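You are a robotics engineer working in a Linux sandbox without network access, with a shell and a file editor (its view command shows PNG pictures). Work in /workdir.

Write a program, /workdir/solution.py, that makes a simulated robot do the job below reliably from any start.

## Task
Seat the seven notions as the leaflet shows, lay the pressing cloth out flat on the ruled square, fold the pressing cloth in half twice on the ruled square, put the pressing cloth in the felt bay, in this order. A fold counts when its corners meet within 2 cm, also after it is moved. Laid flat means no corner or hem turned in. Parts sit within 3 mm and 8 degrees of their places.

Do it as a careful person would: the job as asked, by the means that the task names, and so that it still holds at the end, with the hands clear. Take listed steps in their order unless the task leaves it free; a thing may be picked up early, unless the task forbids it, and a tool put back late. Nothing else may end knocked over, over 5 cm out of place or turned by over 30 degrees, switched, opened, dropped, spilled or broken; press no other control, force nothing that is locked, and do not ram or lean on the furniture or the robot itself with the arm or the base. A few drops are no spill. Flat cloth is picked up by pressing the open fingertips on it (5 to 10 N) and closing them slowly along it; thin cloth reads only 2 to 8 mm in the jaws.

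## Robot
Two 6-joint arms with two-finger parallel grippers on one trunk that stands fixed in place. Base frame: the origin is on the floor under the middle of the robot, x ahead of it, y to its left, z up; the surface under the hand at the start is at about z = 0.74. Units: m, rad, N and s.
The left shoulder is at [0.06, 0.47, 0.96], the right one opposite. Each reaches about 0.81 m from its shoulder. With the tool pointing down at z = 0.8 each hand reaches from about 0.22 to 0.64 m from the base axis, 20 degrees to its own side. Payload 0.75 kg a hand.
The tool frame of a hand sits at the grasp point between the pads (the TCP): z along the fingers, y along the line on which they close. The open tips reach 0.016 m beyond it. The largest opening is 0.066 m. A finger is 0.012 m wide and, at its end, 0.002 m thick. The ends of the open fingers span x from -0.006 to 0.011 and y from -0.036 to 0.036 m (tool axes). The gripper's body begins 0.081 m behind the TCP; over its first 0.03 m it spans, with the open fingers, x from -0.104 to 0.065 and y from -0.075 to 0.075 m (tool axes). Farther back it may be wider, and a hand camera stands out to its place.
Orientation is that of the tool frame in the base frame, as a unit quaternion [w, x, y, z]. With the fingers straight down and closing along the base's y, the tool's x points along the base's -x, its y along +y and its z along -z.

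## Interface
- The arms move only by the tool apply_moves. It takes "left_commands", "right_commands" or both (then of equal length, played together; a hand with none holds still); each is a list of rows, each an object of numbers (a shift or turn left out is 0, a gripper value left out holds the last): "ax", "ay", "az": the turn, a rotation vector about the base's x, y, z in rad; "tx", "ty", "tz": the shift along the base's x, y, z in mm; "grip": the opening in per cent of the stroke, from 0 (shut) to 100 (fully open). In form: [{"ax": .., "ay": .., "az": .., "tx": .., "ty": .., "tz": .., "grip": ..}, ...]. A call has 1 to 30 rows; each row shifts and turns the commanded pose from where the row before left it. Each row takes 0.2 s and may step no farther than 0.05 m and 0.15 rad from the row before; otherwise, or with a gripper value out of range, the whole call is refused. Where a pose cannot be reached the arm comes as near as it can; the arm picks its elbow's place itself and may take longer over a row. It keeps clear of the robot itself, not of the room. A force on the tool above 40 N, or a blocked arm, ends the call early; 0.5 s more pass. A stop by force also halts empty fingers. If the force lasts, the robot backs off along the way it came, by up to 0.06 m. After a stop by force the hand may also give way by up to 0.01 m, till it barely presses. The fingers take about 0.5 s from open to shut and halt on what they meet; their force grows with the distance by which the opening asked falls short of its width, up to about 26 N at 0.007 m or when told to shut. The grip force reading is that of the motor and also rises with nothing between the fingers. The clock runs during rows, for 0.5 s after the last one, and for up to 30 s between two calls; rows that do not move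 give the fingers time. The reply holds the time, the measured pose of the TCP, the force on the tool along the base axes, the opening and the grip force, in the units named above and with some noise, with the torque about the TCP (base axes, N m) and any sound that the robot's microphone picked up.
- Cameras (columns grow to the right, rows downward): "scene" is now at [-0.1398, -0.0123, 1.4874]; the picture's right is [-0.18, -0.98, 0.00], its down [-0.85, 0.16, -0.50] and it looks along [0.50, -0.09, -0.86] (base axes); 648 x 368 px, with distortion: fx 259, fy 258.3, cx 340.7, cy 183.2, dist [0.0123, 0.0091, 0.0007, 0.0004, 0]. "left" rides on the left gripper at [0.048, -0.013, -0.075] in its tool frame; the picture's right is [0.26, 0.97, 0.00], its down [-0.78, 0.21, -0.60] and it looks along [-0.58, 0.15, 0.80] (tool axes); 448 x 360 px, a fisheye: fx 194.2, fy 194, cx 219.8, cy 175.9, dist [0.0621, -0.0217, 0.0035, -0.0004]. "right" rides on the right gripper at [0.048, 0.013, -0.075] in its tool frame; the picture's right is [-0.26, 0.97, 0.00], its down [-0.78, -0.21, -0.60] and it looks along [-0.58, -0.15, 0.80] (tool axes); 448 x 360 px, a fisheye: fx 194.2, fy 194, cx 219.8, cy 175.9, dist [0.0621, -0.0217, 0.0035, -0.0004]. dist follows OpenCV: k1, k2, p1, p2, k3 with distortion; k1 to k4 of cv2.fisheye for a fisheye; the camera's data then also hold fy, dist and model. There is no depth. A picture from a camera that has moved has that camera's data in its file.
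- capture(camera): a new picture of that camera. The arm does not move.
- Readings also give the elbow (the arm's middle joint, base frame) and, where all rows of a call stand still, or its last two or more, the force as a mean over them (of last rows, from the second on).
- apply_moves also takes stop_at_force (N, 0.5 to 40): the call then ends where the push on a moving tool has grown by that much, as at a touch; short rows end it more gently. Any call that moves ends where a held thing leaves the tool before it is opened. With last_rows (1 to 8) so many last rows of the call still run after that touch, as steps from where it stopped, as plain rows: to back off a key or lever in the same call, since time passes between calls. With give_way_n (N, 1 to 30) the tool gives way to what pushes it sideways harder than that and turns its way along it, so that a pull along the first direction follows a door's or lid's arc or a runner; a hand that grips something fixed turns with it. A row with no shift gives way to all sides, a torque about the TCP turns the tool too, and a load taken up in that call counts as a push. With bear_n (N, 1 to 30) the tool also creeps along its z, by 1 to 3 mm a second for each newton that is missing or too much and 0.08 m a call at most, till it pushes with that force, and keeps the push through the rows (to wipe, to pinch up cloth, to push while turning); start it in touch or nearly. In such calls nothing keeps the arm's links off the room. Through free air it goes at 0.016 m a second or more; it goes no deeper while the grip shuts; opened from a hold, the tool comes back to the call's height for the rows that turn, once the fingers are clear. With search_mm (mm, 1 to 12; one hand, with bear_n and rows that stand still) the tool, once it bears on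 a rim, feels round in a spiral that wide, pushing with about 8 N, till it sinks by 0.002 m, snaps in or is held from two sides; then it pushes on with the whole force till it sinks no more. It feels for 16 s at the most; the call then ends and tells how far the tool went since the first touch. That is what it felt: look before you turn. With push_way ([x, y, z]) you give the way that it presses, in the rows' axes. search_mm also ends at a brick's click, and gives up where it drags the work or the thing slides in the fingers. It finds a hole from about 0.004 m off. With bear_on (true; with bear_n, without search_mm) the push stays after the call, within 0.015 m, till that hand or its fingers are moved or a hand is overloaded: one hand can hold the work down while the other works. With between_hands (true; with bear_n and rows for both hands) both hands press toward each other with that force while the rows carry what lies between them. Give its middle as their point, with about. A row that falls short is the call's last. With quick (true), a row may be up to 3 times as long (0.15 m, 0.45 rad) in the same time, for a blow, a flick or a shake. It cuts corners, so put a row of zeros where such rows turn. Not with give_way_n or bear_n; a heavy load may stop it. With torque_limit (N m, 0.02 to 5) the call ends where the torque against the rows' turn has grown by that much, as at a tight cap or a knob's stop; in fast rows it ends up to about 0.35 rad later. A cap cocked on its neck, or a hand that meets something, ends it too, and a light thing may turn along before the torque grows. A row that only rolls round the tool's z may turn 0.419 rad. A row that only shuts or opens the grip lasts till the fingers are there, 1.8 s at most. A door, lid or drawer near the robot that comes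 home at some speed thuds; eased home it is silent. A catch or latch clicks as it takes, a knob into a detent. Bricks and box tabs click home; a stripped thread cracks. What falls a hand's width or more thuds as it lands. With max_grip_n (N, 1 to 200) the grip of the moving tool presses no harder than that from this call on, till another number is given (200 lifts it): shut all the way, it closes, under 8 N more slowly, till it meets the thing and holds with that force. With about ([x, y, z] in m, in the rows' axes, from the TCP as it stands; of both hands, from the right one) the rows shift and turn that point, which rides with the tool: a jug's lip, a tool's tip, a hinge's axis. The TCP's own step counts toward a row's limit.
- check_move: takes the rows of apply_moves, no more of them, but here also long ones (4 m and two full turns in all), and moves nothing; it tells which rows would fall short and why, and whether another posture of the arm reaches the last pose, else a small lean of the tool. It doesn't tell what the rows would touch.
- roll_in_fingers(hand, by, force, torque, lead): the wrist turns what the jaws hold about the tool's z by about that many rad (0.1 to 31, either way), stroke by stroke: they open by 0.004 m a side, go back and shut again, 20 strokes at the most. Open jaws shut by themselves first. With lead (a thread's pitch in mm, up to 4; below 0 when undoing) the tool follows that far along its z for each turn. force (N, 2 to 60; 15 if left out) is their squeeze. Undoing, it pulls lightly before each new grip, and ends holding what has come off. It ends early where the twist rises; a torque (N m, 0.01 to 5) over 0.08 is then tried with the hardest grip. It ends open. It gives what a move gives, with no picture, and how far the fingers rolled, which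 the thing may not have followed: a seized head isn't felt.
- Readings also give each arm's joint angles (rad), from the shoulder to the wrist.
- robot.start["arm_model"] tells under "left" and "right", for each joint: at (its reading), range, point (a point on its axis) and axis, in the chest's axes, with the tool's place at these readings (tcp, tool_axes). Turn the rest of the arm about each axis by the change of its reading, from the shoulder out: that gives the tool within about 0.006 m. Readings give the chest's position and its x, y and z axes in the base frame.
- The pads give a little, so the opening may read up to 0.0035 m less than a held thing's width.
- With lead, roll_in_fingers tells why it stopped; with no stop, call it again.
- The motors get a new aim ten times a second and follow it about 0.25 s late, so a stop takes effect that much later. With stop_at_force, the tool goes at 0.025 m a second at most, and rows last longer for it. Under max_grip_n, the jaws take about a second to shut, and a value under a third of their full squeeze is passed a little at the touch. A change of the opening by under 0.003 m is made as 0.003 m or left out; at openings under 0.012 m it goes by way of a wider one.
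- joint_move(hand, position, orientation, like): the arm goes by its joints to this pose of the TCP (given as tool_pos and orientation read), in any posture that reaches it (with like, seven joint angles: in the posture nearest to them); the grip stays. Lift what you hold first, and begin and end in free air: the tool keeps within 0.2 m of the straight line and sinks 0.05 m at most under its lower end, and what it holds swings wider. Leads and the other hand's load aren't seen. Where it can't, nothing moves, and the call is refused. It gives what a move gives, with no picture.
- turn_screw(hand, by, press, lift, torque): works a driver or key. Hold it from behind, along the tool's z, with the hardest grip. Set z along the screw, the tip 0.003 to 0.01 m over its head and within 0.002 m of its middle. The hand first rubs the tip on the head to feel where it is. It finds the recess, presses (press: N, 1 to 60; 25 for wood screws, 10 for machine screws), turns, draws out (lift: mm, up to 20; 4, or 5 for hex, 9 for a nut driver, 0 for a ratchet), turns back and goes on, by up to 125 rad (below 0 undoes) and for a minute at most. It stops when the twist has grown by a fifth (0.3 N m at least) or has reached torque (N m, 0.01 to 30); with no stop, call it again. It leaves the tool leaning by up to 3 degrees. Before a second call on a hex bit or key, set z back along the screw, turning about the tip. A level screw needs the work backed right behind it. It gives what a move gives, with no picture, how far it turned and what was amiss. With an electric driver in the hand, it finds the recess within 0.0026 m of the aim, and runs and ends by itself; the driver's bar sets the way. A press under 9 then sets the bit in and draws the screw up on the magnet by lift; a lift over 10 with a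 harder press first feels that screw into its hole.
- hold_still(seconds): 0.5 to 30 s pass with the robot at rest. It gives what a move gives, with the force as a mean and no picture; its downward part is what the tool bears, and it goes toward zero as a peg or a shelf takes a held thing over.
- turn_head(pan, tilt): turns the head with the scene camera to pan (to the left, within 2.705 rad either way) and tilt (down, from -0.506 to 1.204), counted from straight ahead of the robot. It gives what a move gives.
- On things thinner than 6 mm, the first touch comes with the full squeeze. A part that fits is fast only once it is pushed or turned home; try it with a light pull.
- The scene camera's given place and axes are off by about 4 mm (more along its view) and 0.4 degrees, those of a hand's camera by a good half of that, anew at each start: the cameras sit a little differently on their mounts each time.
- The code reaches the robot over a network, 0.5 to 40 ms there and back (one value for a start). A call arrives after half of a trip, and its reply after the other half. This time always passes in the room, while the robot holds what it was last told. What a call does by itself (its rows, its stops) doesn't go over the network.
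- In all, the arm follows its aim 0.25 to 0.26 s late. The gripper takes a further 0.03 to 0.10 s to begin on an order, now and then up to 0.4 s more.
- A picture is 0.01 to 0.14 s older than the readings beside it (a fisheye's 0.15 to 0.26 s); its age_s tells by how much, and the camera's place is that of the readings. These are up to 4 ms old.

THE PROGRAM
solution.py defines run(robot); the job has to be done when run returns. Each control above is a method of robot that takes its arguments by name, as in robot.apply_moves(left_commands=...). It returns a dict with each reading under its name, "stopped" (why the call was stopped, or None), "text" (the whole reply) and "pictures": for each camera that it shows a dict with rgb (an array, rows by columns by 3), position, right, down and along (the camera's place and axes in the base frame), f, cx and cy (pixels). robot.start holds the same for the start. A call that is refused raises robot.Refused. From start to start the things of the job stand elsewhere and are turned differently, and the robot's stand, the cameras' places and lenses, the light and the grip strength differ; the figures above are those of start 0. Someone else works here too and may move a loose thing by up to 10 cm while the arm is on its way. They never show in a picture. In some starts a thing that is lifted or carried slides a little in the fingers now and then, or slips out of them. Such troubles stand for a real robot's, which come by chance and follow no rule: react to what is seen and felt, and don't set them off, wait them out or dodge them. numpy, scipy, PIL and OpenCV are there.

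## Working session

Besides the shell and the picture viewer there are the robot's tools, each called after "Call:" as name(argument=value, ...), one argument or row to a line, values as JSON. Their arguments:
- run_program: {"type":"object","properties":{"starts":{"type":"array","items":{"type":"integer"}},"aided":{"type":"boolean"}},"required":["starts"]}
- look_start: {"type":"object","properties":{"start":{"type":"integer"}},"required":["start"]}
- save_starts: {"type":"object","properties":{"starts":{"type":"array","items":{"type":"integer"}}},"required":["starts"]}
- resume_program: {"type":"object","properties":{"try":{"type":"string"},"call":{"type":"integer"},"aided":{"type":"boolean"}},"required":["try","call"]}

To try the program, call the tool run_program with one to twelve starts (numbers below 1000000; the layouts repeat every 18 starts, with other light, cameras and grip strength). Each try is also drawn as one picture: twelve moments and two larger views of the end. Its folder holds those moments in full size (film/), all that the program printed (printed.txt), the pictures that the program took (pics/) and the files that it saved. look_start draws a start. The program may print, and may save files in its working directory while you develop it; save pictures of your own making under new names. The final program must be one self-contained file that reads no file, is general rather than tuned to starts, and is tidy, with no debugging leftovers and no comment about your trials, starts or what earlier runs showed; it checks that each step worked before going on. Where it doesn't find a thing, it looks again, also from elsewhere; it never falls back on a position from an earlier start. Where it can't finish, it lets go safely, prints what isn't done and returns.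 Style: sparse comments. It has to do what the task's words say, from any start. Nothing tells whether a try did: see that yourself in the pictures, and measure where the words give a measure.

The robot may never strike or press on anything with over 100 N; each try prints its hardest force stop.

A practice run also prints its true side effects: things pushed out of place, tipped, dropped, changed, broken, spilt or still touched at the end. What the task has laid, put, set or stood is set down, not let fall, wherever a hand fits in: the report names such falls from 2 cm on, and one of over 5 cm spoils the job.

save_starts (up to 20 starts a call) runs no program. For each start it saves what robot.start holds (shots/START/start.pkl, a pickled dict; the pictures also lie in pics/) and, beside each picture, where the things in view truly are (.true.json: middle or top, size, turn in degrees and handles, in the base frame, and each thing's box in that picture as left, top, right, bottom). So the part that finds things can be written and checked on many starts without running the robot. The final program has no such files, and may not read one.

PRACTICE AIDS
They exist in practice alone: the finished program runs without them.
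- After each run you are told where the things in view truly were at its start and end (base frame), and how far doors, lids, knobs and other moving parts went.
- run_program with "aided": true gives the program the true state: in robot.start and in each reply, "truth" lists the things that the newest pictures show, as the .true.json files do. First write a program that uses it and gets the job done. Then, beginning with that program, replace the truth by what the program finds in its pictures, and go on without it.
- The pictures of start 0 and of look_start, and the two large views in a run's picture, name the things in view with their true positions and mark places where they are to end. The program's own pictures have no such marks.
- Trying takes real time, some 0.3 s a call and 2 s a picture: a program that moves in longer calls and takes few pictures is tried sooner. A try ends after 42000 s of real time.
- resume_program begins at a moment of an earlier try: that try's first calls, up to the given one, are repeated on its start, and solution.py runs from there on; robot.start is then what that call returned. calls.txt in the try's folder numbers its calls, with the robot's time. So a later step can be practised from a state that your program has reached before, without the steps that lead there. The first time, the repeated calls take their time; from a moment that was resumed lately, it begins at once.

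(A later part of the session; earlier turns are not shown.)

View /workdir/view/a.png

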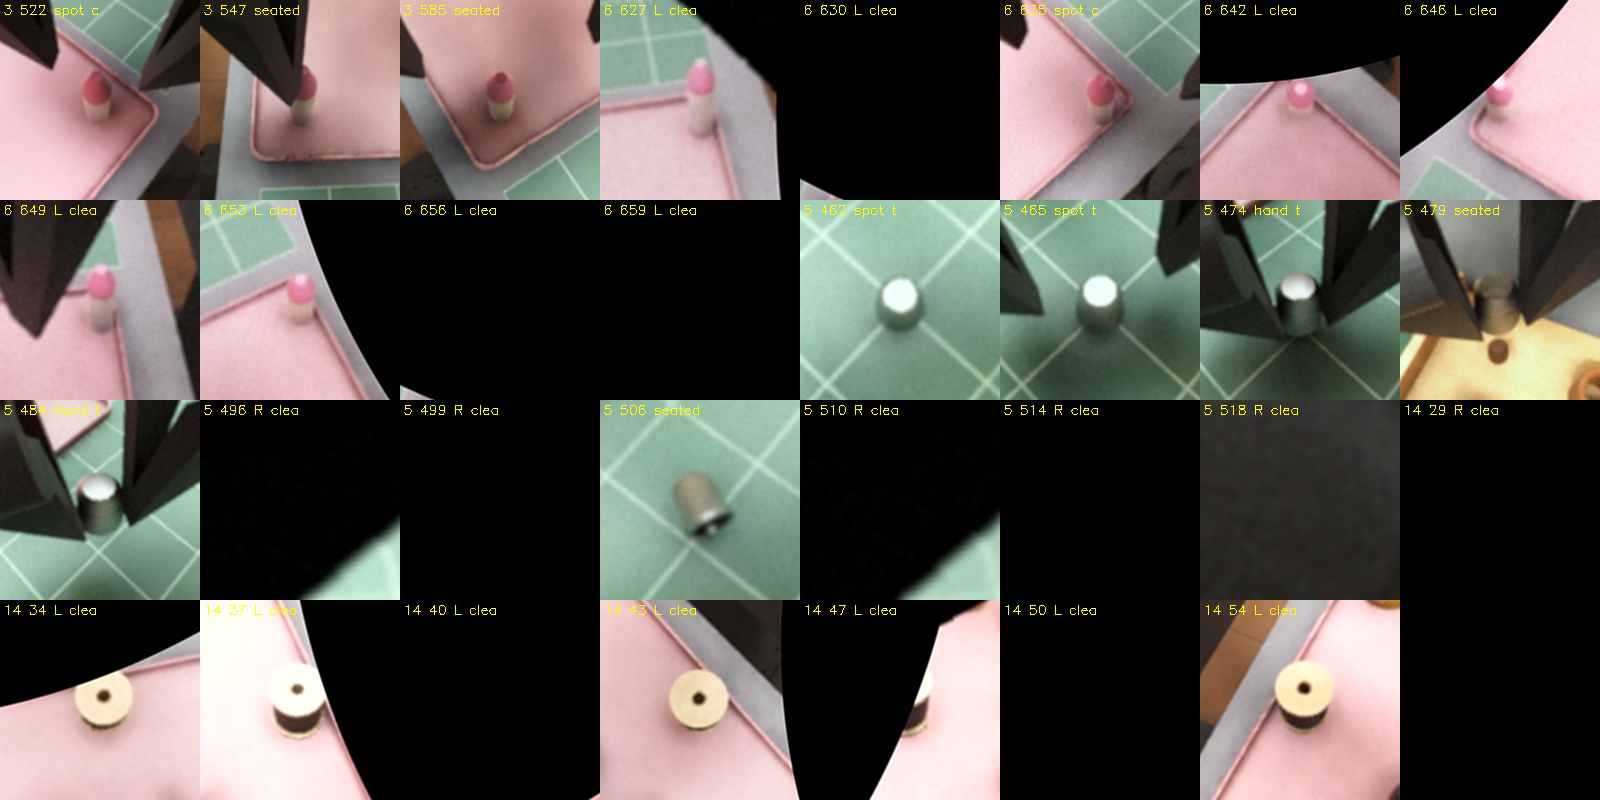

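```bash
cd /workdir && wc -l src/*.py && cat src/a_geometry.py src/b_robot.py
```

```text
  269 src/a_geometry.py
  278 src/b_robot.py
  144 src/c_mat.py
  159 src/d_cloth_sight.py
  126 src/e_tray_sight.py
  144 src/f_notion_sight.py
  385 src/f_notions.py
  259 src/g_cloth.py
   72 src/h_fold.py
 1836 total
"""Seats the notions in the fitting tray, then spreads, folds and stows the pressing cloth."""
import copy
import itertools

import cv2
import numpy as np
from scipy import ndimage, optimize
from scipy.spatial.transform import Rotation

TABLE = 0.74
UP = np.array([0.0, 0.0, 1.0])
DOWN = np.diag([-1.0, 1.0, -1.0])


class Failed(Exception):
    pass


def unit(v):
    v = np.asarray(v, float)
    return v / (np.linalg.norm(v, axis=-1, keepdims=True) + 1e-12)


def length(v):
    return np.linalg.norm(v, axis=-1)


def turn(rotvec):
    return cv2.Rodrigues(np.asarray(rotvec, float))[0]


def turn_between(a, b):
    return Rotation.from_matrix(b @ a.T).as_rotvec()


def heading(angle):
    return np.stack([np.cos(angle), np.sin(angle), np.zeros_like(angle)], -1)


def bearing(v):
    return np.arctan2(v[1], v[0])


def wrap(angle, period=2 * np.pi):
    return (angle + period / 2) % period - period / 2


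def at_height(p, z):
    return np.array([p[0], p[1], z])


class Pose:
    def __init__(self, p, R):
        self.p, self.R = np.array(p, float), np.array(R, float)

    def __call__(self, local):
        return np.asarray(local, float) @ self.R.T + self.p

    def local(self, world):
        return (np.asarray(world, float) - self.p) @ self.R

    def __mul__(self, other):
        return Pose(self(other.p), self.R @ other.R)

    def inverse(self):
        return Pose(-self.p @ self.R, self.R.T)

    def nudged(self, twist):
        return Pose(self.p + twist[:3], turn(twist[3:]) @ self.R)

    def shifted(self, shift):
        return Pose(self.p + shift, self.R)

    def twist_to(self, other):
        return np.r_[other.p - self.p, turn_between(self.R, other.R)]


def flat_pose(x, y, yaw, z=TABLE):
    return Pose([x, y, z], turn(UP * yaw))


class Solid:
    """A block whose upright edges are rounded, up to being a cylinder."""

    def __init__(self, pose, low, high, rounding=0.0):
        self.pose = pose * Pose(np.add(low, high) / 2, np.eye(3))
        self.half, self.rounding = np.subtract(high, low) / 2, rounding

    def gap(self, points):
        def outside(d):
            return length(np.maximum(d, 0)) + np.minimum(d.max(-1), 0)

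        d = np.abs(self.pose.local(points)) - self.half
        return outside(np.stack([outside(d[..., :2] + self.rounding) - self.rounding, d[..., 2]], -1)).min()


def post(foot, radius, height):
    return Solid(Pose(foot, np.eye(3)), [-radius, -radius, -0.05], [radius, radius, height], radius)


def lattice(*axes):
    return np.array(list(itertools.product(*axes)), float)


class View:
    """One picture with its lens and the camera's pose."""

    def __init__(self, picture, gains=1.0):
        self.rgb = (np.asarray(picture["rgb"])[..., :3] * gains).astype(np.float32)
        u, _, v = np.linalg.svd(np.array([picture["right"], picture["down"], picture["along"]], float).T)
        self.pose = Pose(picture["position"], u @ v)
        self.focal = np.array([picture["f"], picture["fy"]], float)
        self.centre = np.array([picture["cx"], picture["cy"]], float)
        self.dist = np.array(picture["dist"], float)
        self.fisheye = picture["model"] == "fisheye"

    def placed(self, pose):
        view = copy.copy(self)
        view.pose = pose
        return view

    def pixel(self, q):
        x, y, z, k = q[..., 0], q[..., 1], q[..., 2], self.dist
        if self.fisheye:
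            r = np.hypot(x, y) + 1e-12
            t = np.arctan2(r, z)
            s = t * t
            d = t * (1 + s * (k[0] + s * (k[1] + s * (k[2] + s * k[3])))) / r
            u, v = x * d, y * d
        else:
            z = np.maximum(z, 0.02)
            x, y = x / z, y / z
            s = x * x + y * y
            d = 1 + s * (k[0] + s * (k[1] + s * k[4]))
            u = x * d + 2 * k[2] * x * y + k[3] * (s + 2 * x * x)
            v = y * d + k[2] * (s + 2 * y * y) + 2 * k[3] * x * y
        return np.stack([u, v], -1) * self.focal + self.centre

    def project(self, points):
        return self.pixel(self.pose.local(points))

    def ray(self, uv):
        m, k = (np.asarray(uv, float) - self.centre) / self.focal, self.dist
        if self.fisheye:
            d = length(m) + 1e-12
            t = d
            for _ in range(8):
                s = t * t
                t = d / (1 + s * (k[0] + s * (k[1] + s * (k[2] + s * k[3]))))
            q = np.concatenate([m * (np.sin(t) / d)[..., None], np.cos(t)[..., None]], -1)
        else:
            q = np.concatenate([m, np.ones(m.shape[:-1] + (1,))], -1)
            for _ in range(6):
                q[..., :2] -= (self.pixel(q) - uv) / self.focal
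        return unit(q) @ self.pose.R.T

    def on_level(self, uv, z):
        ray = self.ray(uv)
        return self.pose.p + ray * ((z - self.pose.p[2]) / ray[..., 2])[..., None]


def sample(image, uv):
    flat = np.asarray(uv, np.float32).reshape(-1, 2)
    width = 1024
    padded = np.zeros((-(-len(flat) // width) * width, 2), np.float32)
    padded[:len(flat)] = flat
    values = cv2.remap(image, padded.reshape(-1, width, 2), None, cv2.INTER_LINEAR)
    return values.reshape((-1,) + image.shape[2:])[:len(flat)].reshape(np.shape(uv)[:-1] + image.shape[2:])


def blur(image, sigma):
    return cv2.GaussianBlur(np.asarray(image, np.float32), (0, 0), sigma)


def disc(radius):
    return cv2.getStructuringElement(cv2.MORPH_ELLIPSE, (2 * radius + 1, 2 * radius + 1))


class Plan:
    """A level raster seen from above: rows run along x, columns along y."""

    def __init__(self, xs, ys, cell, z=TABLE):
        self.origin, self.cell, self.z = np.array([xs[0], ys[0]]), cell, z
        x, y = np.meshgrid(np.arange(xs[0], xs[1], cell), np.arange(ys[0], ys[1], cell), indexing="ij")
        self.points = np.stack([x, y, np.full_like(x, z)], -1)

    def draw(self, view, image=None):
        return sample(view.rgb if image is None else image, view.project(self.points))

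    def index(self, points):
        return ((np.asarray(points)[..., :2] - self.origin) / self.cell)[..., ::-1]

    def point(self, index):
        xy = np.asarray(index, float)[..., ::-1] * self.cell + self.origin
        return np.concatenate([xy, np.full(xy.shape[:-1] + (1,), self.z)], -1)


def segment(a, b, count):
    a, b = np.array(a, float), np.array(b, float)
    points = a + (b - a) * ((np.arange(count) + 0.5) / count)[:, None]
    return points, np.tile(unit(b - a), (count, 1))


def circle(centre, radius, count):
    angles = (np.arange(count) + 0.5) * 2 * np.pi / count
    return np.array(centre, float) + radius * heading(angles), heading(angles + np.pi / 2)


def joined(curves):
    return tuple(np.concatenate(part) for part in zip(*curves))


class Fit:
    """Moves a model's curves onto the peaks of a response that is searched across them.

    curves(x) gives pixels and pixels a little farther along; response(uv) rates profiles,
    which run to the right of the curves as the picture shows them.
    """

    def __init__(self, curves, response, spread, spans, start=None, least=0.04, noise=0.3):
        prior = np.diag(1 / np.square(spread))
        self.x = np.zeros(len(spread)) if start is None else np.array(start, float)
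        self.info = prior * 0
        for span in spans:
            uv, ahead = curves(self.x)
            normal = unit(ahead - uv)[:, ::-1] * [-1, 1]
            steps = np.arange(-span - 3, span + 3.01, 0.5)
            offset, self.strength = self.peaks(response(uv[:, None] + normal[:, None] * steps[:, None]), steps, span)
            found = self.strength > least
            aim = (uv * normal).sum(1) + offset
            for _ in range(3):
                miss = (curves(self.x)[0] * normal).sum(1) - aim
                slope = np.stack([((curves(self.x + 1e-5 * e)[0] * normal).sum(1) - aim - miss) / 1e-5
                                  for e in np.eye(len(spread))], 1)
                weight = found / (1 + (miss / max(0.5, span / 4)) ** 2) ** (1 if span > 3 else 2) / noise ** 2
                self.info = slope.T @ (slope * weight[:, None])
                self.x = self.x - np.linalg.solve(self.info + prior, slope.T @ (weight * miss) + prior @ self.x)
        self.miss = np.where(found, (curves(self.x)[0] * normal).sum(1) - aim, np.inf)
        self.good = np.abs(self.miss) < 0.8
        self.sigma = np.sqrt(np.diag(np.linalg.inv(self.info + prior)))

    @staticmethod
    def peaks(profiles, steps, span):
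        left, mid, right, steps = profiles[:, :-2], profiles[:, 1:-1], profiles[:, 2:], steps[1:-1]
        rating = np.where((mid >= left) & (mid >= right) & (np.abs(steps) <= span), mid, 0)
        best = (np.arange(len(mid)), np.argmax(rating * np.exp(-0.5 * (steps / span) ** 2), 1))
        bend = np.minimum(left[best] - 2 * mid[best] + right[best], -1e-9)
        return steps[best[1]] + np.clip(0.25 * (left[best] - right[best]) / bend, -0.5, 0.5), rating[best]


def rise(profiles):
    return 4 * ndimage.gaussian_filter1d(profiles, 2.0, axis=1, order=1, mode="nearest")


def descend(misses, x, step=0.1, rounds=8):
    """Damped least squares over unknowns of about unit size."""
    miss, damping = misses(x), 0.01
    for _ in range(rounds):
        slope = np.stack([(misses(x + step * e) - miss) / step for e in np.eye(len(x))], 1)
        for _ in range(4):
            trial = x - np.linalg.solve(slope.T @ slope + damping * np.eye(len(x)), slope.T @ miss)
            after = misses(trial)
            if after @ after < miss @ miss:
                x, miss, damping = trial, after, damping / 3
                break
            damping *= 6
        else:
            break
    return x, miss @ miss
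JOINTS = [0, 1, 3, 4, 5, 6]
PLAY = np.array([5.0, 10.0, 9.0, 1.0, 2.0, 2.0]) * 1e-3
STIFFNESS = np.array([60.0, 220.0, 250.0, 25.0, 25.0, 10.0])
# Joint zeros, sag of shoulder and elbow, tool offset, base offset and base yaw.
ARM_SPREAD = np.r_[np.radians([1.5, 1, 1, 4, 3, 3]), 0.01, 0.02, [0.001] * 3, [0.006] * 3, 0.006, 0.006, 0.002, 0.006]
DRAG = 0.45
PAD = np.array([0.003, 0.0, 0.0])
TIP = 0.016
OPENING = 0.066
REACH = 0.575
FINGER_OUTLINE = np.array([[-0.0115, 0.0356, -0.0141], [-0.0009, 0.0326, 0.0153],
                           [0.0089, 0.0329, 0.016], [0.0119, 0.0438, -0.0027]])
BODY = np.array([[[-0.04, -0.075, -0.12], [0.04, 0.075, -0.081]], [[-0.04, -0.04, -0.23], [0.062, 0.04, -0.065]],
                 [[-0.107, -0.035, -0.18], [0, 0.035, -0.095]]])
PLATFORM = Solid(flat_pose(0, 0, 0), [-0.5, -0.8, -0.2], [0.172, 0.8, 0.095])


def finger_points(width, side):
    back, across, outer = lattice(np.r_[0:0.04:0.004, 0.04:0.1:0.01], [0, 0.5, 1], [0, 0.5, 1]).T
    return np.c_[(0.006 + 0.15 * back) * across - (0.004 + 0.36 * back) * (1 - across),
                 side * (width / 2 + outer * np.minimum(0.002 + 0.48 * back, 0.042)), TIP - back]


def hand_points(width):
    """Points on the fingers and on the gripper's body, in the frame of the pads."""
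    body = [lattice(*(np.linspace(a, b, n) for a, b, n in zip(*box, (7, 7, 3)))) for box in BODY]
    return np.concatenate([finger_points(width, side) for side in (1, -1)] + body)


def hand_solids(pose):
    return [Solid(pose, *box) for box in BODY]


def clearance(pose, width, solids):
    points = pose(hand_points(width))
    return min(solid.gap(points) for solid in solids)


def tool_axes(yaw, lean=(0.0, 0.0)):
    """Fingers down with the camera looking toward yaw, then leaning so that they point along lean."""
    return turn([lean[1], -lean[0], 0.0]) @ turn(UP * yaw) @ DOWN


def yaw_and_lean(R):
    angle = np.arccos(np.clip(-R[2, 2], -1, 1))
    lean = unit(R[:2, 2]) * angle
    return bearing(-(turn([-lean[1], lean[0], 0.0]) @ R)[:, 0]), lean


class Arm:
    """An arm whose true pose is learnt from its camera; poses are those of the middle of its pads."""

    def __init__(self, name, start):
        model, chest = start["arm_model"][name], np.array(start["chest position"])
        self.name, self.side = name, 1 if name == "left" else -1
        self.zero = np.array(model["at"])[JOINTS]
        self.limits = np.array(model["range"])[JOINTS]
        self.pivots = np.array(model["point"])[JOINTS] + chest
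        self.axes = unit(np.array(model["axis"])[JOINTS])
        u, _, v = np.linalg.svd(np.array(model["tool_axes"]).T)
        self.rest = Pose(np.array(model["tcp"]) + chest, u @ v)
        self.shoulder = self.pivots[1]
        self.errors, self.doubt = np.zeros(len(ARM_SPREAD)), np.diag(ARM_SPREAD ** 2)
        self.mount_error = np.zeros(3)
        self.slack, self.strain = np.zeros(6), np.zeros(6)
        self.read(start)

    def read(self, reply):
        w, x, y, z = reply[self.name + "_orientation"]
        self.reading = Pose(reply[self.name + "_tool_pos"], Rotation.from_quat([x, y, z, w]).as_matrix())
        angles = np.array(reply[self.name + "_joint angles"])[JOINTS]
        self.q = self.solve(self.reading, angles, lambda q: self.nominal(q)[0])
        self.pose = self.true(self.q)
        self.width = reply[self.name + "_grip_width"]
        self.force = np.array(reply[self.name + "_force"])

    def nominal(self, q):
        R, t, axes, pivots = np.eye(3), np.zeros(3), [], []
        for axis, pivot, angle in zip(self.axes, self.pivots, q - self.zero):
            axes.append(R @ axis)
            pivots.append(R @ pivot + t)
            R = R @ turn(axis * angle)
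            t = pivots[-1] - R @ pivot
        pose = Pose(t, R) * self.rest
        return pose, np.vstack([np.cross(axes, pose.p - np.array(pivots)).T, np.array(axes).T])

    def true(self, q, errors=None):
        e = self.errors if errors is None else errors
        bent = q + e[:6]
        bent[1:3] += e[6:8] * self.nominal(q)[1][2, 1:3]
        return Pose(e[14:17], turn(UP * e[17])) * self.nominal(bent)[0] * Pose(e[8:11] + PAD, turn(e[11:14]))

    def solve(self, goal, q, forward=None):
        forward = forward or self.true
        for _ in range(12):
            miss = forward(q).twist_to(goal)
            if length(miss) < 2e-5:
                break
            J = self.nominal(q)[1]
            q = q + np.clip(np.linalg.solve(J.T @ J + 1e-5 * np.eye(6), J.T @ miss), -0.4, 0.4)
        return q

    def learn(self, twist, info):
        slope = np.stack([self.pose.twist_to(self.true(self.q, self.errors + 1e-5 * e)) / 1e-5
                          for e in np.eye(len(self.errors))], 1)
        info = info @ np.linalg.inv(np.eye(6) + np.diag([0.0005 ** 2] * 3 + [0.002 ** 2] * 3) @ info)
        self.doubt = np.linalg.inv(np.linalg.inv(self.doubt) + slope.T @ info @ slope)
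        self.errors = self.errors + self.doubt @ slope.T @ info @ twist
        self.doubt += np.diag((ARM_SPREAD / 50) ** 2)
        self.pose = self.true(self.q)

    def outward(self, p):
        return bearing(np.asarray(p)[:2] - self.shoulder[:2])

    def lean_to_reach(self, p, limit=REACH):
        """The least outward lean with which the pads get to p."""
        way = heading(self.outward(p))
        for angle in np.radians(np.arange(0, 90, 1.0)):
            if length(p - 0.2 * (way * np.sin(angle) - UP * np.cos(angle)) - self.shoulder) < limit:
                break
        return way[:2] * angle

    def over(self, p, yaw=None):
        p = np.array(p, float)
        return Pose(p, tool_axes(self.outward(p) if yaw is None else yaw, self.lean_to_reach(p)))

    def reaches(self, pose, limit=REACH + 0.008):
        return length(pose([0, 0, -0.2]) - self.shoulder) < limit

    def between(self, a, b, part):
        (yaw_a, lean_a), (yaw_b, lean_b) = yaw_and_lean(a.R), yaw_and_lean(b.R)
        yaw_a, yaw_b = (self.outward(p) + wrap(yaw - self.outward(p)) for p, yaw in ((a.p, yaw_a), (b.p, yaw_b)))
        return Pose(a.p + (b.p - a.p) * part, tool_axes(yaw_a + (yaw_b - yaw_a) * part, lean_a + (lean_b - lean_a) * part))

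    def rows(self, poses, loads):
        """Rows through these poses that press down with these loads and allow for friction in the joints and below."""
        rows, q, slack = [], self.q, self.slack
        last = self.nominal(q + slack + self.strain)[0]
        for pose, before, load in zip(poses, poses[:1] + poses, loads):
            ahead = self.solve(pose, q)
            slack = np.clip(slack + np.clip(8 * (ahead - q), -1.2 * PLAY, 1.2 * PLAY), -PLAY, PLAY)
            J = self.nominal(ahead)[1][:3]
            way = (pose.p - before.p) * [1, 1, 0]
            self.strain = load * (DRAG * way / max(length(way), 0.002) - UP) @ J / STIFFNESS
            q, command = ahead, self.nominal(ahead + slack + self.strain)[0]
            step = last.twist_to(command)
            step /= max(1, length(step[:3]) / 0.049, length(step[3:]) / 0.148)
            last = last.nudged(step)
            rows.append(dict(zip(("tx", "ty", "tz", "ax", "ay", "az"), map(float, step * [1e3, 1e3, 1e3, 1, 1, 1]))))
        return rows, q + slack


class Rig:
    def __init__(self, robot):
        self.robot = robot
        self.left, self.right = self.arms = [Arm(name, robot.start) for name in ("left", "right")]
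        self.scene_fix = Pose(np.zeros(3), np.eye(3))
        self.gains = {camera: np.ones(3) for camera in ("scene", "left", "right")}
        self.mat = self.tray = None
        self.fixtures = []
        self.cloth_y = 0.0

    def take(self, reply):
        for arm in self.arms:
            arm.read(reply)
            if reply["stopped"]:
                arm.slack, arm.strain = np.zeros(6), np.zeros(6)
        self.reply = reply
        return not reply["stopped"] and "out of reach" not in reply["text"]

    def play(self, paths, grips=None, loads=0.0, **options):
        """Runs one pose a row for each arm; False if the call stopped or fell short."""
        count = len(next(iter(paths.values())))
        for first in range(0, count, 30):
            commands, aims = {}, {}
            for arm, poses in paths.items():
                rows, aims[arm] = arm.rows(poses[first:first + 30], np.broadcast_to(loads, count)[first:])
                if grips and arm in grips:
                    for row, width in zip(rows, np.broadcast_to(grips[arm], count)[first:]):
                        row["grip"] = float(np.clip(100 * width / OPENING, 0, 100))
                commands[arm.name + "_commands"] = rows
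            done = self.take(self.robot.apply_moves(**commands, **options))
            for arm, aim in aims.items():
                arm.slack, arm.strain = np.clip(aim - arm.q, -PLAY, PLAY) * done, arm.strain * done
            if not done:
                return False
        return True

    def move(self, routes, step=0.03, grips=None, **options):
        """Takes the arms together along lists of waypoints, easing in and out."""
        routes = {arm: [arm.pose] + (route if isinstance(route, list) else [route]) for arm, route in routes.items()}
        legs = []
        for i in range(len(next(iter(routes.values()))) - 1):
            size = 1e-4
            for arm, route in routes.items():
                swing = 4 * length(route[i].twist_to(arm.between(route[i], route[i + 1], 0.25))[3:])
                size = max(size, length(route[i + 1].p - route[i].p) / step, swing / min(0.11, 8 * step))
            legs.append(size)
        marks = np.r_[0, np.cumsum(legs)]
        speeds = np.ones(int(np.ceil(marks[-1])))
        if marks[-1] * step > 0.012 and step > 0.006:
            speeds = np.r_[0.4, speeds, 0.5, 0.2, 0.05]
        places = np.interp(np.cumsum(speeds) / speeds.sum() * marks[-1], marks, np.arange(len(marks)))
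        paths = {arm: [arm.between(route[i], route[i + 1], t - i) for t in places for i in [min(int(t), len(legs) - 1)]]
                 for arm, route in routes.items()}
        return self.play(paths, grips, **options)

    def settle(self, goals, within=0.0015, tries=4):
        for _ in range(tries):
            misses = {arm: arm.pose.twist_to(goal) for arm, goal in goals.items()}
            off = {arm: goals[arm] for arm, miss in misses.items() if length(miss[:3]) > within or length(miss[3:]) > 0.015}
            if not off:
                return True
            if not self.move(off, step=0.01):
                return False
        return False

    def go(self, arm, route, step=0.03, width=None, within=0.004):
        route = route if isinstance(route, list) else [route]
        done = self.move({arm: route}, step, None if width is None else {arm: width})
        if done:
            self.settle({arm: route[-1]}, within)
        return done

    def grip(self, widths, rows=1, **options):
        """Takes the fingers to these openings, evenly over the rows."""
        commands = {arm.name + "_commands": [{"grip": float(np.clip(100 * w / OPENING, 0, 100))}
                                             for w in np.linspace(arm.width, width, rows + 1)[1:]]
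                    for arm, width in widths.items()}
        return self.take(self.robot.apply_moves(**commands, **options))

    def let_go(self, arms, width, rows=3):
        for _ in range(3):
            self.grip({arm: width for arm in arms}, rows)
            if all(arm.width > width - 0.004 for arm in arms):
                return

    def pause(self, seconds=0.5):
        self.take(self.robot.hold_still(seconds=seconds))

    def look(self, arm):
        self.pause()
        view = View(self.robot.capture(camera=arm.name)["pictures"][arm.name], self.gains[arm.name])
        view.mount = (arm.reading.inverse() * view.pose).shifted(-PAD - arm.mount_error)
        view.opening = arm.width
        return view.placed(arm.pose * view.mount)

    def scene(self):
        view = View(self.robot.capture(camera="scene")["pictures"]["scene"], self.gains["scene"])
        return view.placed(self.scene_fix * view.pose)

    def park(self, *arms):
        routes = {}
        for arm in arms:
            rest = arm.over([0.33, arm.side * 0.5, 1.02], 0.0)
            if length(rest.p - arm.pose.p) > 0.03:
                routes[arm] = [arm.pose.shifted(UP * np.clip(0.9 - arm.pose.p[2], 0, 0.2)), rest]
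        if routes:
            self.move(routes, step=0.035)


def tip_of(arm):
    return arm.pose([0, 0, TIP])


def fingers_offset(view):
    """How far the open fingers lie from where the camera's given mount puts them."""
    curves = []
    for side in (1, -1):
        corners = FINGER_OUTLINE * [1, side, 1] - PAD
        for a, b, count in zip(corners, corners[1:], (14, 6, 14)):
            ends = [a + (b - a) * 0.15, b - (b - a) * 0.15]
            curves.append(segment(*ends[::-side], count))
    points, along = joined(curves)
    view, grey = view.placed(view.mount), view.rgb.mean(-1) / 255
    fit = Fit(lambda x: (view.project(points + x), view.project(points + x + 1e-4 * along)),
              lambda uv: rise(sample(grey, uv)), [0.003] * 3, [12, 8, 4, 2], least=0.08)
    return fit.x if fit.good.mean() > 0.7 else None
```

```bash
cd /workdir && cat src/e_tray_sight.py src/f_notion_sight.py
```

```text
BOARD = 0.008


class Turned:
    """A round shape, given by pairs of radius and height in mm."""

    def __init__(self, *profile, dark=False):
        self.dark, (self.radius, self.height) = dark, np.max(profile, 0) / 1e3
        self.points = np.concatenate([circle([0, 0, z], r, 48)[0] for r, z in profile]) / 1e3

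    def outline(self, pose, eye, spacing=0.003):
        """Points and directions along its silhouette, which has the shape on its right."""
        points = pose(self.points)
        axis = unit(points.mean(0) - eye)
        across = unit(np.cross(axis, [0.6, 0.8, 0.1]))
        flat = (points - eye) @ np.c_[across, np.cross(axis, across)] * (length(points.mean(0) - eye) / ((points - eye) @ axis))[:, None]
        loop = cv2.convexHull((1e3 * flat).astype(np.float32), returnPoints=False)[:, 0]
        loop = np.r_[loop, loop[0]]
        marks = np.r_[0, np.cumsum(length(np.diff(flat[loop], axis=0)))]
        count = max(12, int(marks[-1] / spacing))
        places = np.interp((np.arange(count) + 0.5) / count * marks[-1], marks, np.arange(len(marks)))
        a, b = points[loop[places.astype(int)]], points[loop[places.astype(int) + 1]]
        return a + (b - a) * (places % 1)[:, None], unit(b - a)


def in_clear(view, hidden=()):
    """The pixels that show neither the fingers nor these sets of points."""
    rows, columns = np.indices(view.rgb.shape[:2])
    clear = (np.hypot(columns - view.centre[0], rows - view.centre[1]) < (218 if view.fisheye else np.inf)).astype(np.uint8)
    hidden = list(hidden)
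    if view.fisheye:
        hand = view.pose * view.mount.inverse()
        for side in (1, -1):
            slices = hand(finger_points(view.opening, side)).reshape(-1, 9, 3)
            hidden += list(np.concatenate([slices[:-1], slices[1:]], 1))
    for points in hidden:
        cv2.fillConvexPoly(clear, cv2.convexHull(view.project(points).round().astype(np.int32)), 0)
    return cv2.erode(clear, disc(2), borderValue=0).astype(np.float32)


def edges(view, clear, dark):
    """The response to steps in colour; at the points marked dark, only to those that are darker on the right."""
    image = np.log(view.rgb + 15)

    def response(uv):
        steps = rise(sample(image, uv))
        steps = np.where(np.reshape(dark, (-1, 1)), -steps[..., :2].mean(-1), length(steps))
        return steps * (sample(clear, uv[:, uv.shape[1] // 2]) > 0.5)[:, None]

    return response


def fit_outline(view, curve, pivot, response, spread, spans, least):
    """The twist about the pivot that brings points with directions along them onto edges."""
    points, along = curve
    ends = np.stack([points, points + 1e-4 * along]) - pivot.p
    spread = np.array(spread)
    free = np.flatnonzero(spread)

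    def moved(x):
        twist = np.zeros(6)
        twist[free] = x
        return Pose(pivot.p + pivot.R @ twist[:3], turn(pivot.R @ twist[3:]))

    fit = Fit(lambda x: view.project(moved(x)(ends)), response, spread[free], spans, least=least)
    fit.change = moved(fit.x) * Pose(-pivot.p, np.eye(3))
    return fit


TRAY_MARKS = [((-0.088, y), Turned((19, 0), (19, 0.2))) for y in (0.09, 0.03, -0.03)] + [
    ((-0.088, -0.09), Turned((6.2, 0), (6.2, 11))), ((-0.147, 0.08), Turned((27.8, 0), (27.8, 7))),
    ((-0.147, -0.005), Turned((24.1, 0), (24.1, 8))), ((-0.147, -0.085), Turned((12.9, 0), (12.9, 22.5)))]
TRAY_EDGE = np.array([[-0.052, 0.125, 0], [-0.18, 0.125, 0], [-0.18, -0.125, 0], [-0.052, -0.125, 0]])
TRAY_LINES = joined([segment(a, b, 20) for a, b in zip(TRAY_EDGE, TRAY_EDGE[1:])] + [circle([-0.147, -0.085, 0.022], 0.0088, 20)])
BAY = np.array([0.065, 0.0, 0.0])
BAY_SIZE = np.array([0.216, 0.236])


def search_tray(view, clear):
    """The place where the wooden board and the felt bay fit the picture best."""
    plan = Plan((0.05, 0.9), (-0.85, 0.0), 0.003, TABLE + BOARD)
    r, g, b = np.moveaxis(plan.draw(view, blur(view.rgb, 0.6)), -1, 0)
    seen, level = plan.draw(view, clear), (r + g + b) / 3 + 10
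    wood = (soft_step((np.minimum(r, 1.15 * g) - b) / level - 0.15, 0.05) * (r > 0.97 * g) * (1.6 * g > r) - 0.5) * seen
    felt = (soft_step((g - r) / level - 0.3, 0.05) * (g > b) - 0.5) * seen
    stencil = Plan((-0.24, 0.241), (-0.24, 0.241), plan.cell, 0)
    best = (0, None)
    for yaw in np.radians(np.arange(-30, 31, 2)):
        local = flat_pose(0, 0, yaw, 0).local(stencil.points)
        board = (np.abs(local[..., :2] - [-0.115, 0]) - [0.065, 0.125]).max(-1)
        board = np.where(board < 0, 1, -1.0 * (board < 0.03) * (local[..., 0] < -0.05))
        for centre, shape in TRAY_MARKS[:3]:
            board[length(local[..., :2] - centre) < shape.radius] = -2
        bay = (np.abs((local - BAY)[..., :2]) - BAY_SIZE / 2).max(-1)
        bay = np.where(bay < 0, 0.3, -0.3 * (bay < 0.03))
        rating = sum(cv2.filter2D(a.astype(np.float32), -1, k.astype(np.float32), borderType=0) for a, k in ((wood, board), (felt, bay)))
        _, top, _, place = cv2.minMaxLoc(rating)
        if top > best[0]:
            best = (top, flat_pose(*plan.point(place)[:2], yaw, plan.z))
    return best[1]


def fit_tray(view, clear, tray, spans):
    """The tray's pose as this camera has it, if its seats and edges match."""
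    response = edges(view, clear, True)
    curve = joined([shape.outline(tray * flat_pose(*centre, 0, 0), view.pose.p) for centre, shape in TRAY_MARKS]
                   + [(tray(TRAY_LINES[0]), TRAY_LINES[1] @ tray.R.T)])
    fit = fit_outline(view, curve, tray * flat_pose(-0.11, 0, 0, 0), response, [0.01, 0.01, 0.003, 0.01, 0.01, 0.05], spans, 0.05)
    fit.pose = fit.change * tray
    shown = (sample(clear, view.project(fit.change(curve[0]))) > 0.5).sum()
    fit.near = (np.abs(fit.miss) < 0.6 + 0.0009 * view.focal[0] / length(curve[0] - view.pose.p)).sum()
    fit.sure, fit.shown = fit.near > max(45, 0.65 * shown), shown
    return fit


def see_tray(view, tray, hidden=()):
    """Looks for the tray where it was, then anywhere; None if it is not seen."""
    clear = in_clear(view, hidden)
    fit = None if tray is None else fit_tray(view, clear, tray, [5, 3, 2, 2])
    if fit is None or not fit.sure:
        guess = search_tray(view, clear)
        if guess is None:
            return None
        fits = [fit_tray(view, clear, guess.shifted(shift), [8, 5, 3, 2]) for shift in lattice(*[[-0.006, 0, 0.006]] * 2, [0])]
        fit = fit_tray(view, clear, max(fits, key=lambda fit: fit.near).pose, [2, 2])
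    return fit.pose if fit.sure else None
def darkness(r, g, b):
    return -np.log(r + g + b + 30) / 0.9


def glint(r, g, b):
    return np.log(np.minimum(g, b) + 10) / 0.35


def yellow(r, g, b):
    return (np.minimum(r, g) - b) / (g + 10) / 0.25


def teal(r, g, b):
    return (np.minimum(g, b) - r) / (g + 10) / 0.5


def magenta(r, g, b):
    return np.clip((np.minimum(r, b) - g) / (r + 30), 0, 0.3) / 0.12


class Notion:
    """A round thing made of parts from the top down; its cue marks one ring of radii against another at some height."""

    def __init__(self, name, parts, cue, strict, rings, seat, entry, grip, thread=None):
        self.name, self.parts, self.cue, self.strict, self.thread = name, parts, cue, strict, thread
        self.level, self.rings = rings[0] / 1e3, np.array(rings[1:]) / 1e3
        self.seat, self.entry = np.r_[TRAY_MARKS[seat][0], 0], entry / 1e3
        self.tips, self.waist = np.array(grip) / 1e3
        self.ringed = TRAY_MARKS[seat][1].radius > parts[-1].radius and not thread
        self.radius, self.height = max(part.radius for part in parts), max(part.height for part in parts)
        self.points = np.concatenate([part.points[::4] for part in parts])
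        self.pose = self.hold = self.tab = None
        self.seated = False

    def solid(self):
        return Solid(self.pose, [-self.radius] * 2 + [0], [self.radius] * 2 + [self.height], self.radius)

    def outline(self, view, pose):
        curves, covers = [], []
        for part in self.parts[::1 if pose.local(view.pose.p)[2] > self.height / 2 else -1]:
            points, along = part.outline(pose, view.pose.p, 0.002)
            uv = view.project(points).astype(np.float32)
            free = np.array([all(cv2.pointPolygonTest(cover, tuple(map(float, p)), True) < -2 for cover in covers) for p in uv])
            curves.append((points[free], along[free], np.full(free.sum(), part.dark)))
            covers.append(uv)
        return joined(curves)

    def fit(self, view, clear, pose, spread, spans, above=-1.0):
        """Fits its outline; share is the part of it that lies on edges, among the part that is shown."""
        curve = self.outline(view, pose)
        points, along, dark = (part[pose.local(curve[0])[:, 2] > above] for part in curve)
        middle = pose * flat_pose(0, 0, 0, self.height / 2)
        fit = fit_outline(view, (points, along), middle, edges(view, clear, dark), spread, spans, 0.06)
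        shown = sample(clear, view.project(fit.change(points))) > 0.5
        near = np.abs(fit.miss) < 0.5 + 0.0004 * view.focal[0] / length(middle.p - view.pose.p)
        fit.pose, fit.shown, fit.share = fit.change * pose, shown.mean(), near.sum() / max(shown.sum(), 1)
        return fit

    def response(self, view, plan):
        """How much each place of the plan looks like its foot, and whether that can be told."""
        uv = view.project(plan.points + UP * self.level)
        cue = sample(self.cue(*np.moveaxis(blur(view.rgb, 0.6), -1, 0)).astype(np.float32), uv)
        half = int(self.rings.max() / plan.cell) + 1
        radius = length(np.moveaxis(np.indices((2 * half + 1,) * 2) - half, 0, -1)) * plan.cell
        inner, outer = (((radius >= a) & (radius <= b)).astype(np.float32) for a, b in self.rings)
        seen = (cv2.filter2D(sample(view.clear, uv), -1, outer / outer.sum()) > 0.99) & (length(plan.points - view.pose.p) < 0.35)
        rough = np.sqrt(np.maximum(cv2.filter2D(cue * cue, -1, outer / outer.sum()) - cv2.filter2D(cue, -1, outer / outer.sum()) ** 2, 0))
        return np.tanh(cv2.filter2D(cue, -1, inner / inner.sum() - outer / outer.sum()) - self.strict * rough) * seen, seen

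    def in_sight(self, view):
        return length(view.pose.p - self.pose.p) < 0.3 and sample(view.clear, view.project(self.pose(self.points))).min() > 0.5


class Pincushion(Notion):
    def fit(self, view, clear, pose, spread, spans, above=-1.0):
        """Its outline hardly shows a tilt, but its ring of pins does."""
        fit = super().fit(view, clear, pose, [*spread[:3], 0, 0, 0], spans, 0.0145)
        if max(spread[3:]) > 0.01:
            redness = np.clip((view.rgb[..., 0] + 5) / (view.rgb[..., 1] + 10), 0, 1)
            pins = blur(cv2.morphologyEx(redness, cv2.MORPH_TOPHAT, disc(5)), 1.0)
            middle, ring = flat_pose(0, 0, 0, 0.022), circle([0, 0, 0.038], 0.0095, 60)[0]
            tilts = lattice(*(np.radians(np.arange(-30, 31, 2)) if free > 0.01 else [0] for free in spread[3:]))
            fit.pose = max((fit.pose * middle * Pose(np.zeros(3), turn(tilt)) * middle.inverse() for tilt in tilts),
                           key=lambda tilted: sample(pins, view.project(tilted(ring))).mean())
        return fit


def thread_colour(views, foot):
    """The colour of the thread on a reel at this place, from the view that shows most of its side."""
    best = (0.42, None)
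    for view in views:
        way = view.pose.p - foot
        slant = length(way[:2]) / way[2]
        if best[0] < slant < 1.3 and length(way) < 0.4:
            uv = view.project(foot + 0.0148 * heading(bearing(way) + np.linspace(-0.6, 0.6, 5)) + UP * (0.021 - 0.002 / slant))
            r, g, b = np.median(sample(view.rgb, uv), 0)
            if sample(view.clear, uv).min() > 0.5 and g < 90:
                best = (slant, "red" if r > 2.2 * g else "blue" if b > 1.12 * g + 1 else "black")
    return best[1]


def tab_bearing(view, pose):
    """Which way the tape measure's white tab points; None if it doesn't stand out."""
    angles = np.radians(np.arange(0, 360, 2.0))
    white = glint(*np.moveaxis(view.rgb, -1, 0)).astype(np.float32)
    near, far = (np.mean([sample(white, view.project(pose(r * heading(angles) + UP * 0.016))) for r in radii], 0)
                 for radii in ((0.0232, 0.024, 0.0248), (0.028, 0.03)))
    tab, beside, beyond = (ndimage.uniform_filter1d(ring, size, mode="wrap") for ring, size in ((near, 9), (near, 27), (far, 9)))
    rating = ndimage.gaussian_filter1d(np.minimum(1.5 * (tab - beside), tab - beyond + 0.3), 1.5, mode="wrap")
    return bearing(pose.R @ heading(angles[np.argmax(rating)])) if rating.max() > 0.3 else None


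def the_notions():
    """In the leaflet's order."""
    reel = [Turned((3.5, 38.7), dark=True), Turned((16.2, 36.9), (16.2, 39.5), (15.2, 40)),
            Turned((14.8, 4), (14.8, 37), dark=True), Turned((15.2, 0), (16.2, 0.5), (16.2, 3))]
    thimble = [Turned((5.9, 23)), Turned((10.2, 0), (10.2, 2.5), (8.4, 19))]
    tape = [Turned((7.2, 22)), Turned((21.9, 0), (22.5, 3), (22.5, 18.5), (20, 22))]
    cushion = [Turned((17.5, 15), (19.1, 22), (17.5, 30), (12, 35), (5, 38)), Turned((18, 0), (18, 14), dark=True)]
    pen = [Turned((8, 45), (8, 47), (7.4, 54), (3.1, 64)), Turned((7.5, 0), (7.5, 44))]
    return [Notion(colour + " reel", reel, darkness, 2.0, (40, (0, 2.5), (6, 12)), seat, 28, (13, 30), colour)
            for seat, colour in enumerate(("blue", "red", "black"))] + [
        Notion("thimble", thimble, glint, 0.0, (22, (0, 4), (7.5, 10)), 3, 14, (10, 14)),
        Notion("tape measure", tape, yellow, 0.5, (20, (17, 22), (25, 32)), 4, 8, (12, 16)),
        Pincushion("pincushion", cushion, teal, 0.5, (27, (0, 16), (22, 28)), 5, 8, (13, 22)),
        Notion("chalk pen", pen, magenta, 0.0, (51, (0, 5), (11, 16)), 6, 22, (30, 41))]


def sightings(notion, views, plan, count=5):
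    """Upright poses at which these views show such a thing, each after its rating, the best first."""
    responses, seen = map(np.array, zip(*(notion.response(view, plan) for view in views)))
    responses = np.sort(np.where(seen, ndimage.maximum_filter(responses, (1, 3, 3)), -9), 0)[-3:]
    mean = np.where(responses > -9, responses, 0).sum(0) / ((responses > -9).sum(0) + 0.3)
    mean = blur(mean, 1)
    peaks = np.argwhere((mean == ndimage.maximum_filter(mean, int(0.02 / plan.cell))) & (mean > 0.2))
    found = []
    for index in sorted(map(tuple, peaks), key=lambda index: -mean[index])[:count]:
        fits = [notion.fit(view, view.clear, Pose(plan.points[index], np.eye(3)), [0.003, 0.003, 0.001, 0, 0, 0], [4, 2, 2])
                for view in views if length(plan.points[index] - view.pose.p) < 0.35]
        fits = sorted((fit for fit in fits if fit.shown > 0.7), key=lambda fit: -fit.share)[:3]
        share = np.mean([fit.share for fit in fits]) if fits else 0
        if share > 0.55 and mean[index] * share ** 2 > 0.12:
            found.append((mean[index] * share ** 2, Pose(np.median([fit.pose.p for fit in fits], 0), np.eye(3))))
    return sorted(found, key=lambda item: -item[0])
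```

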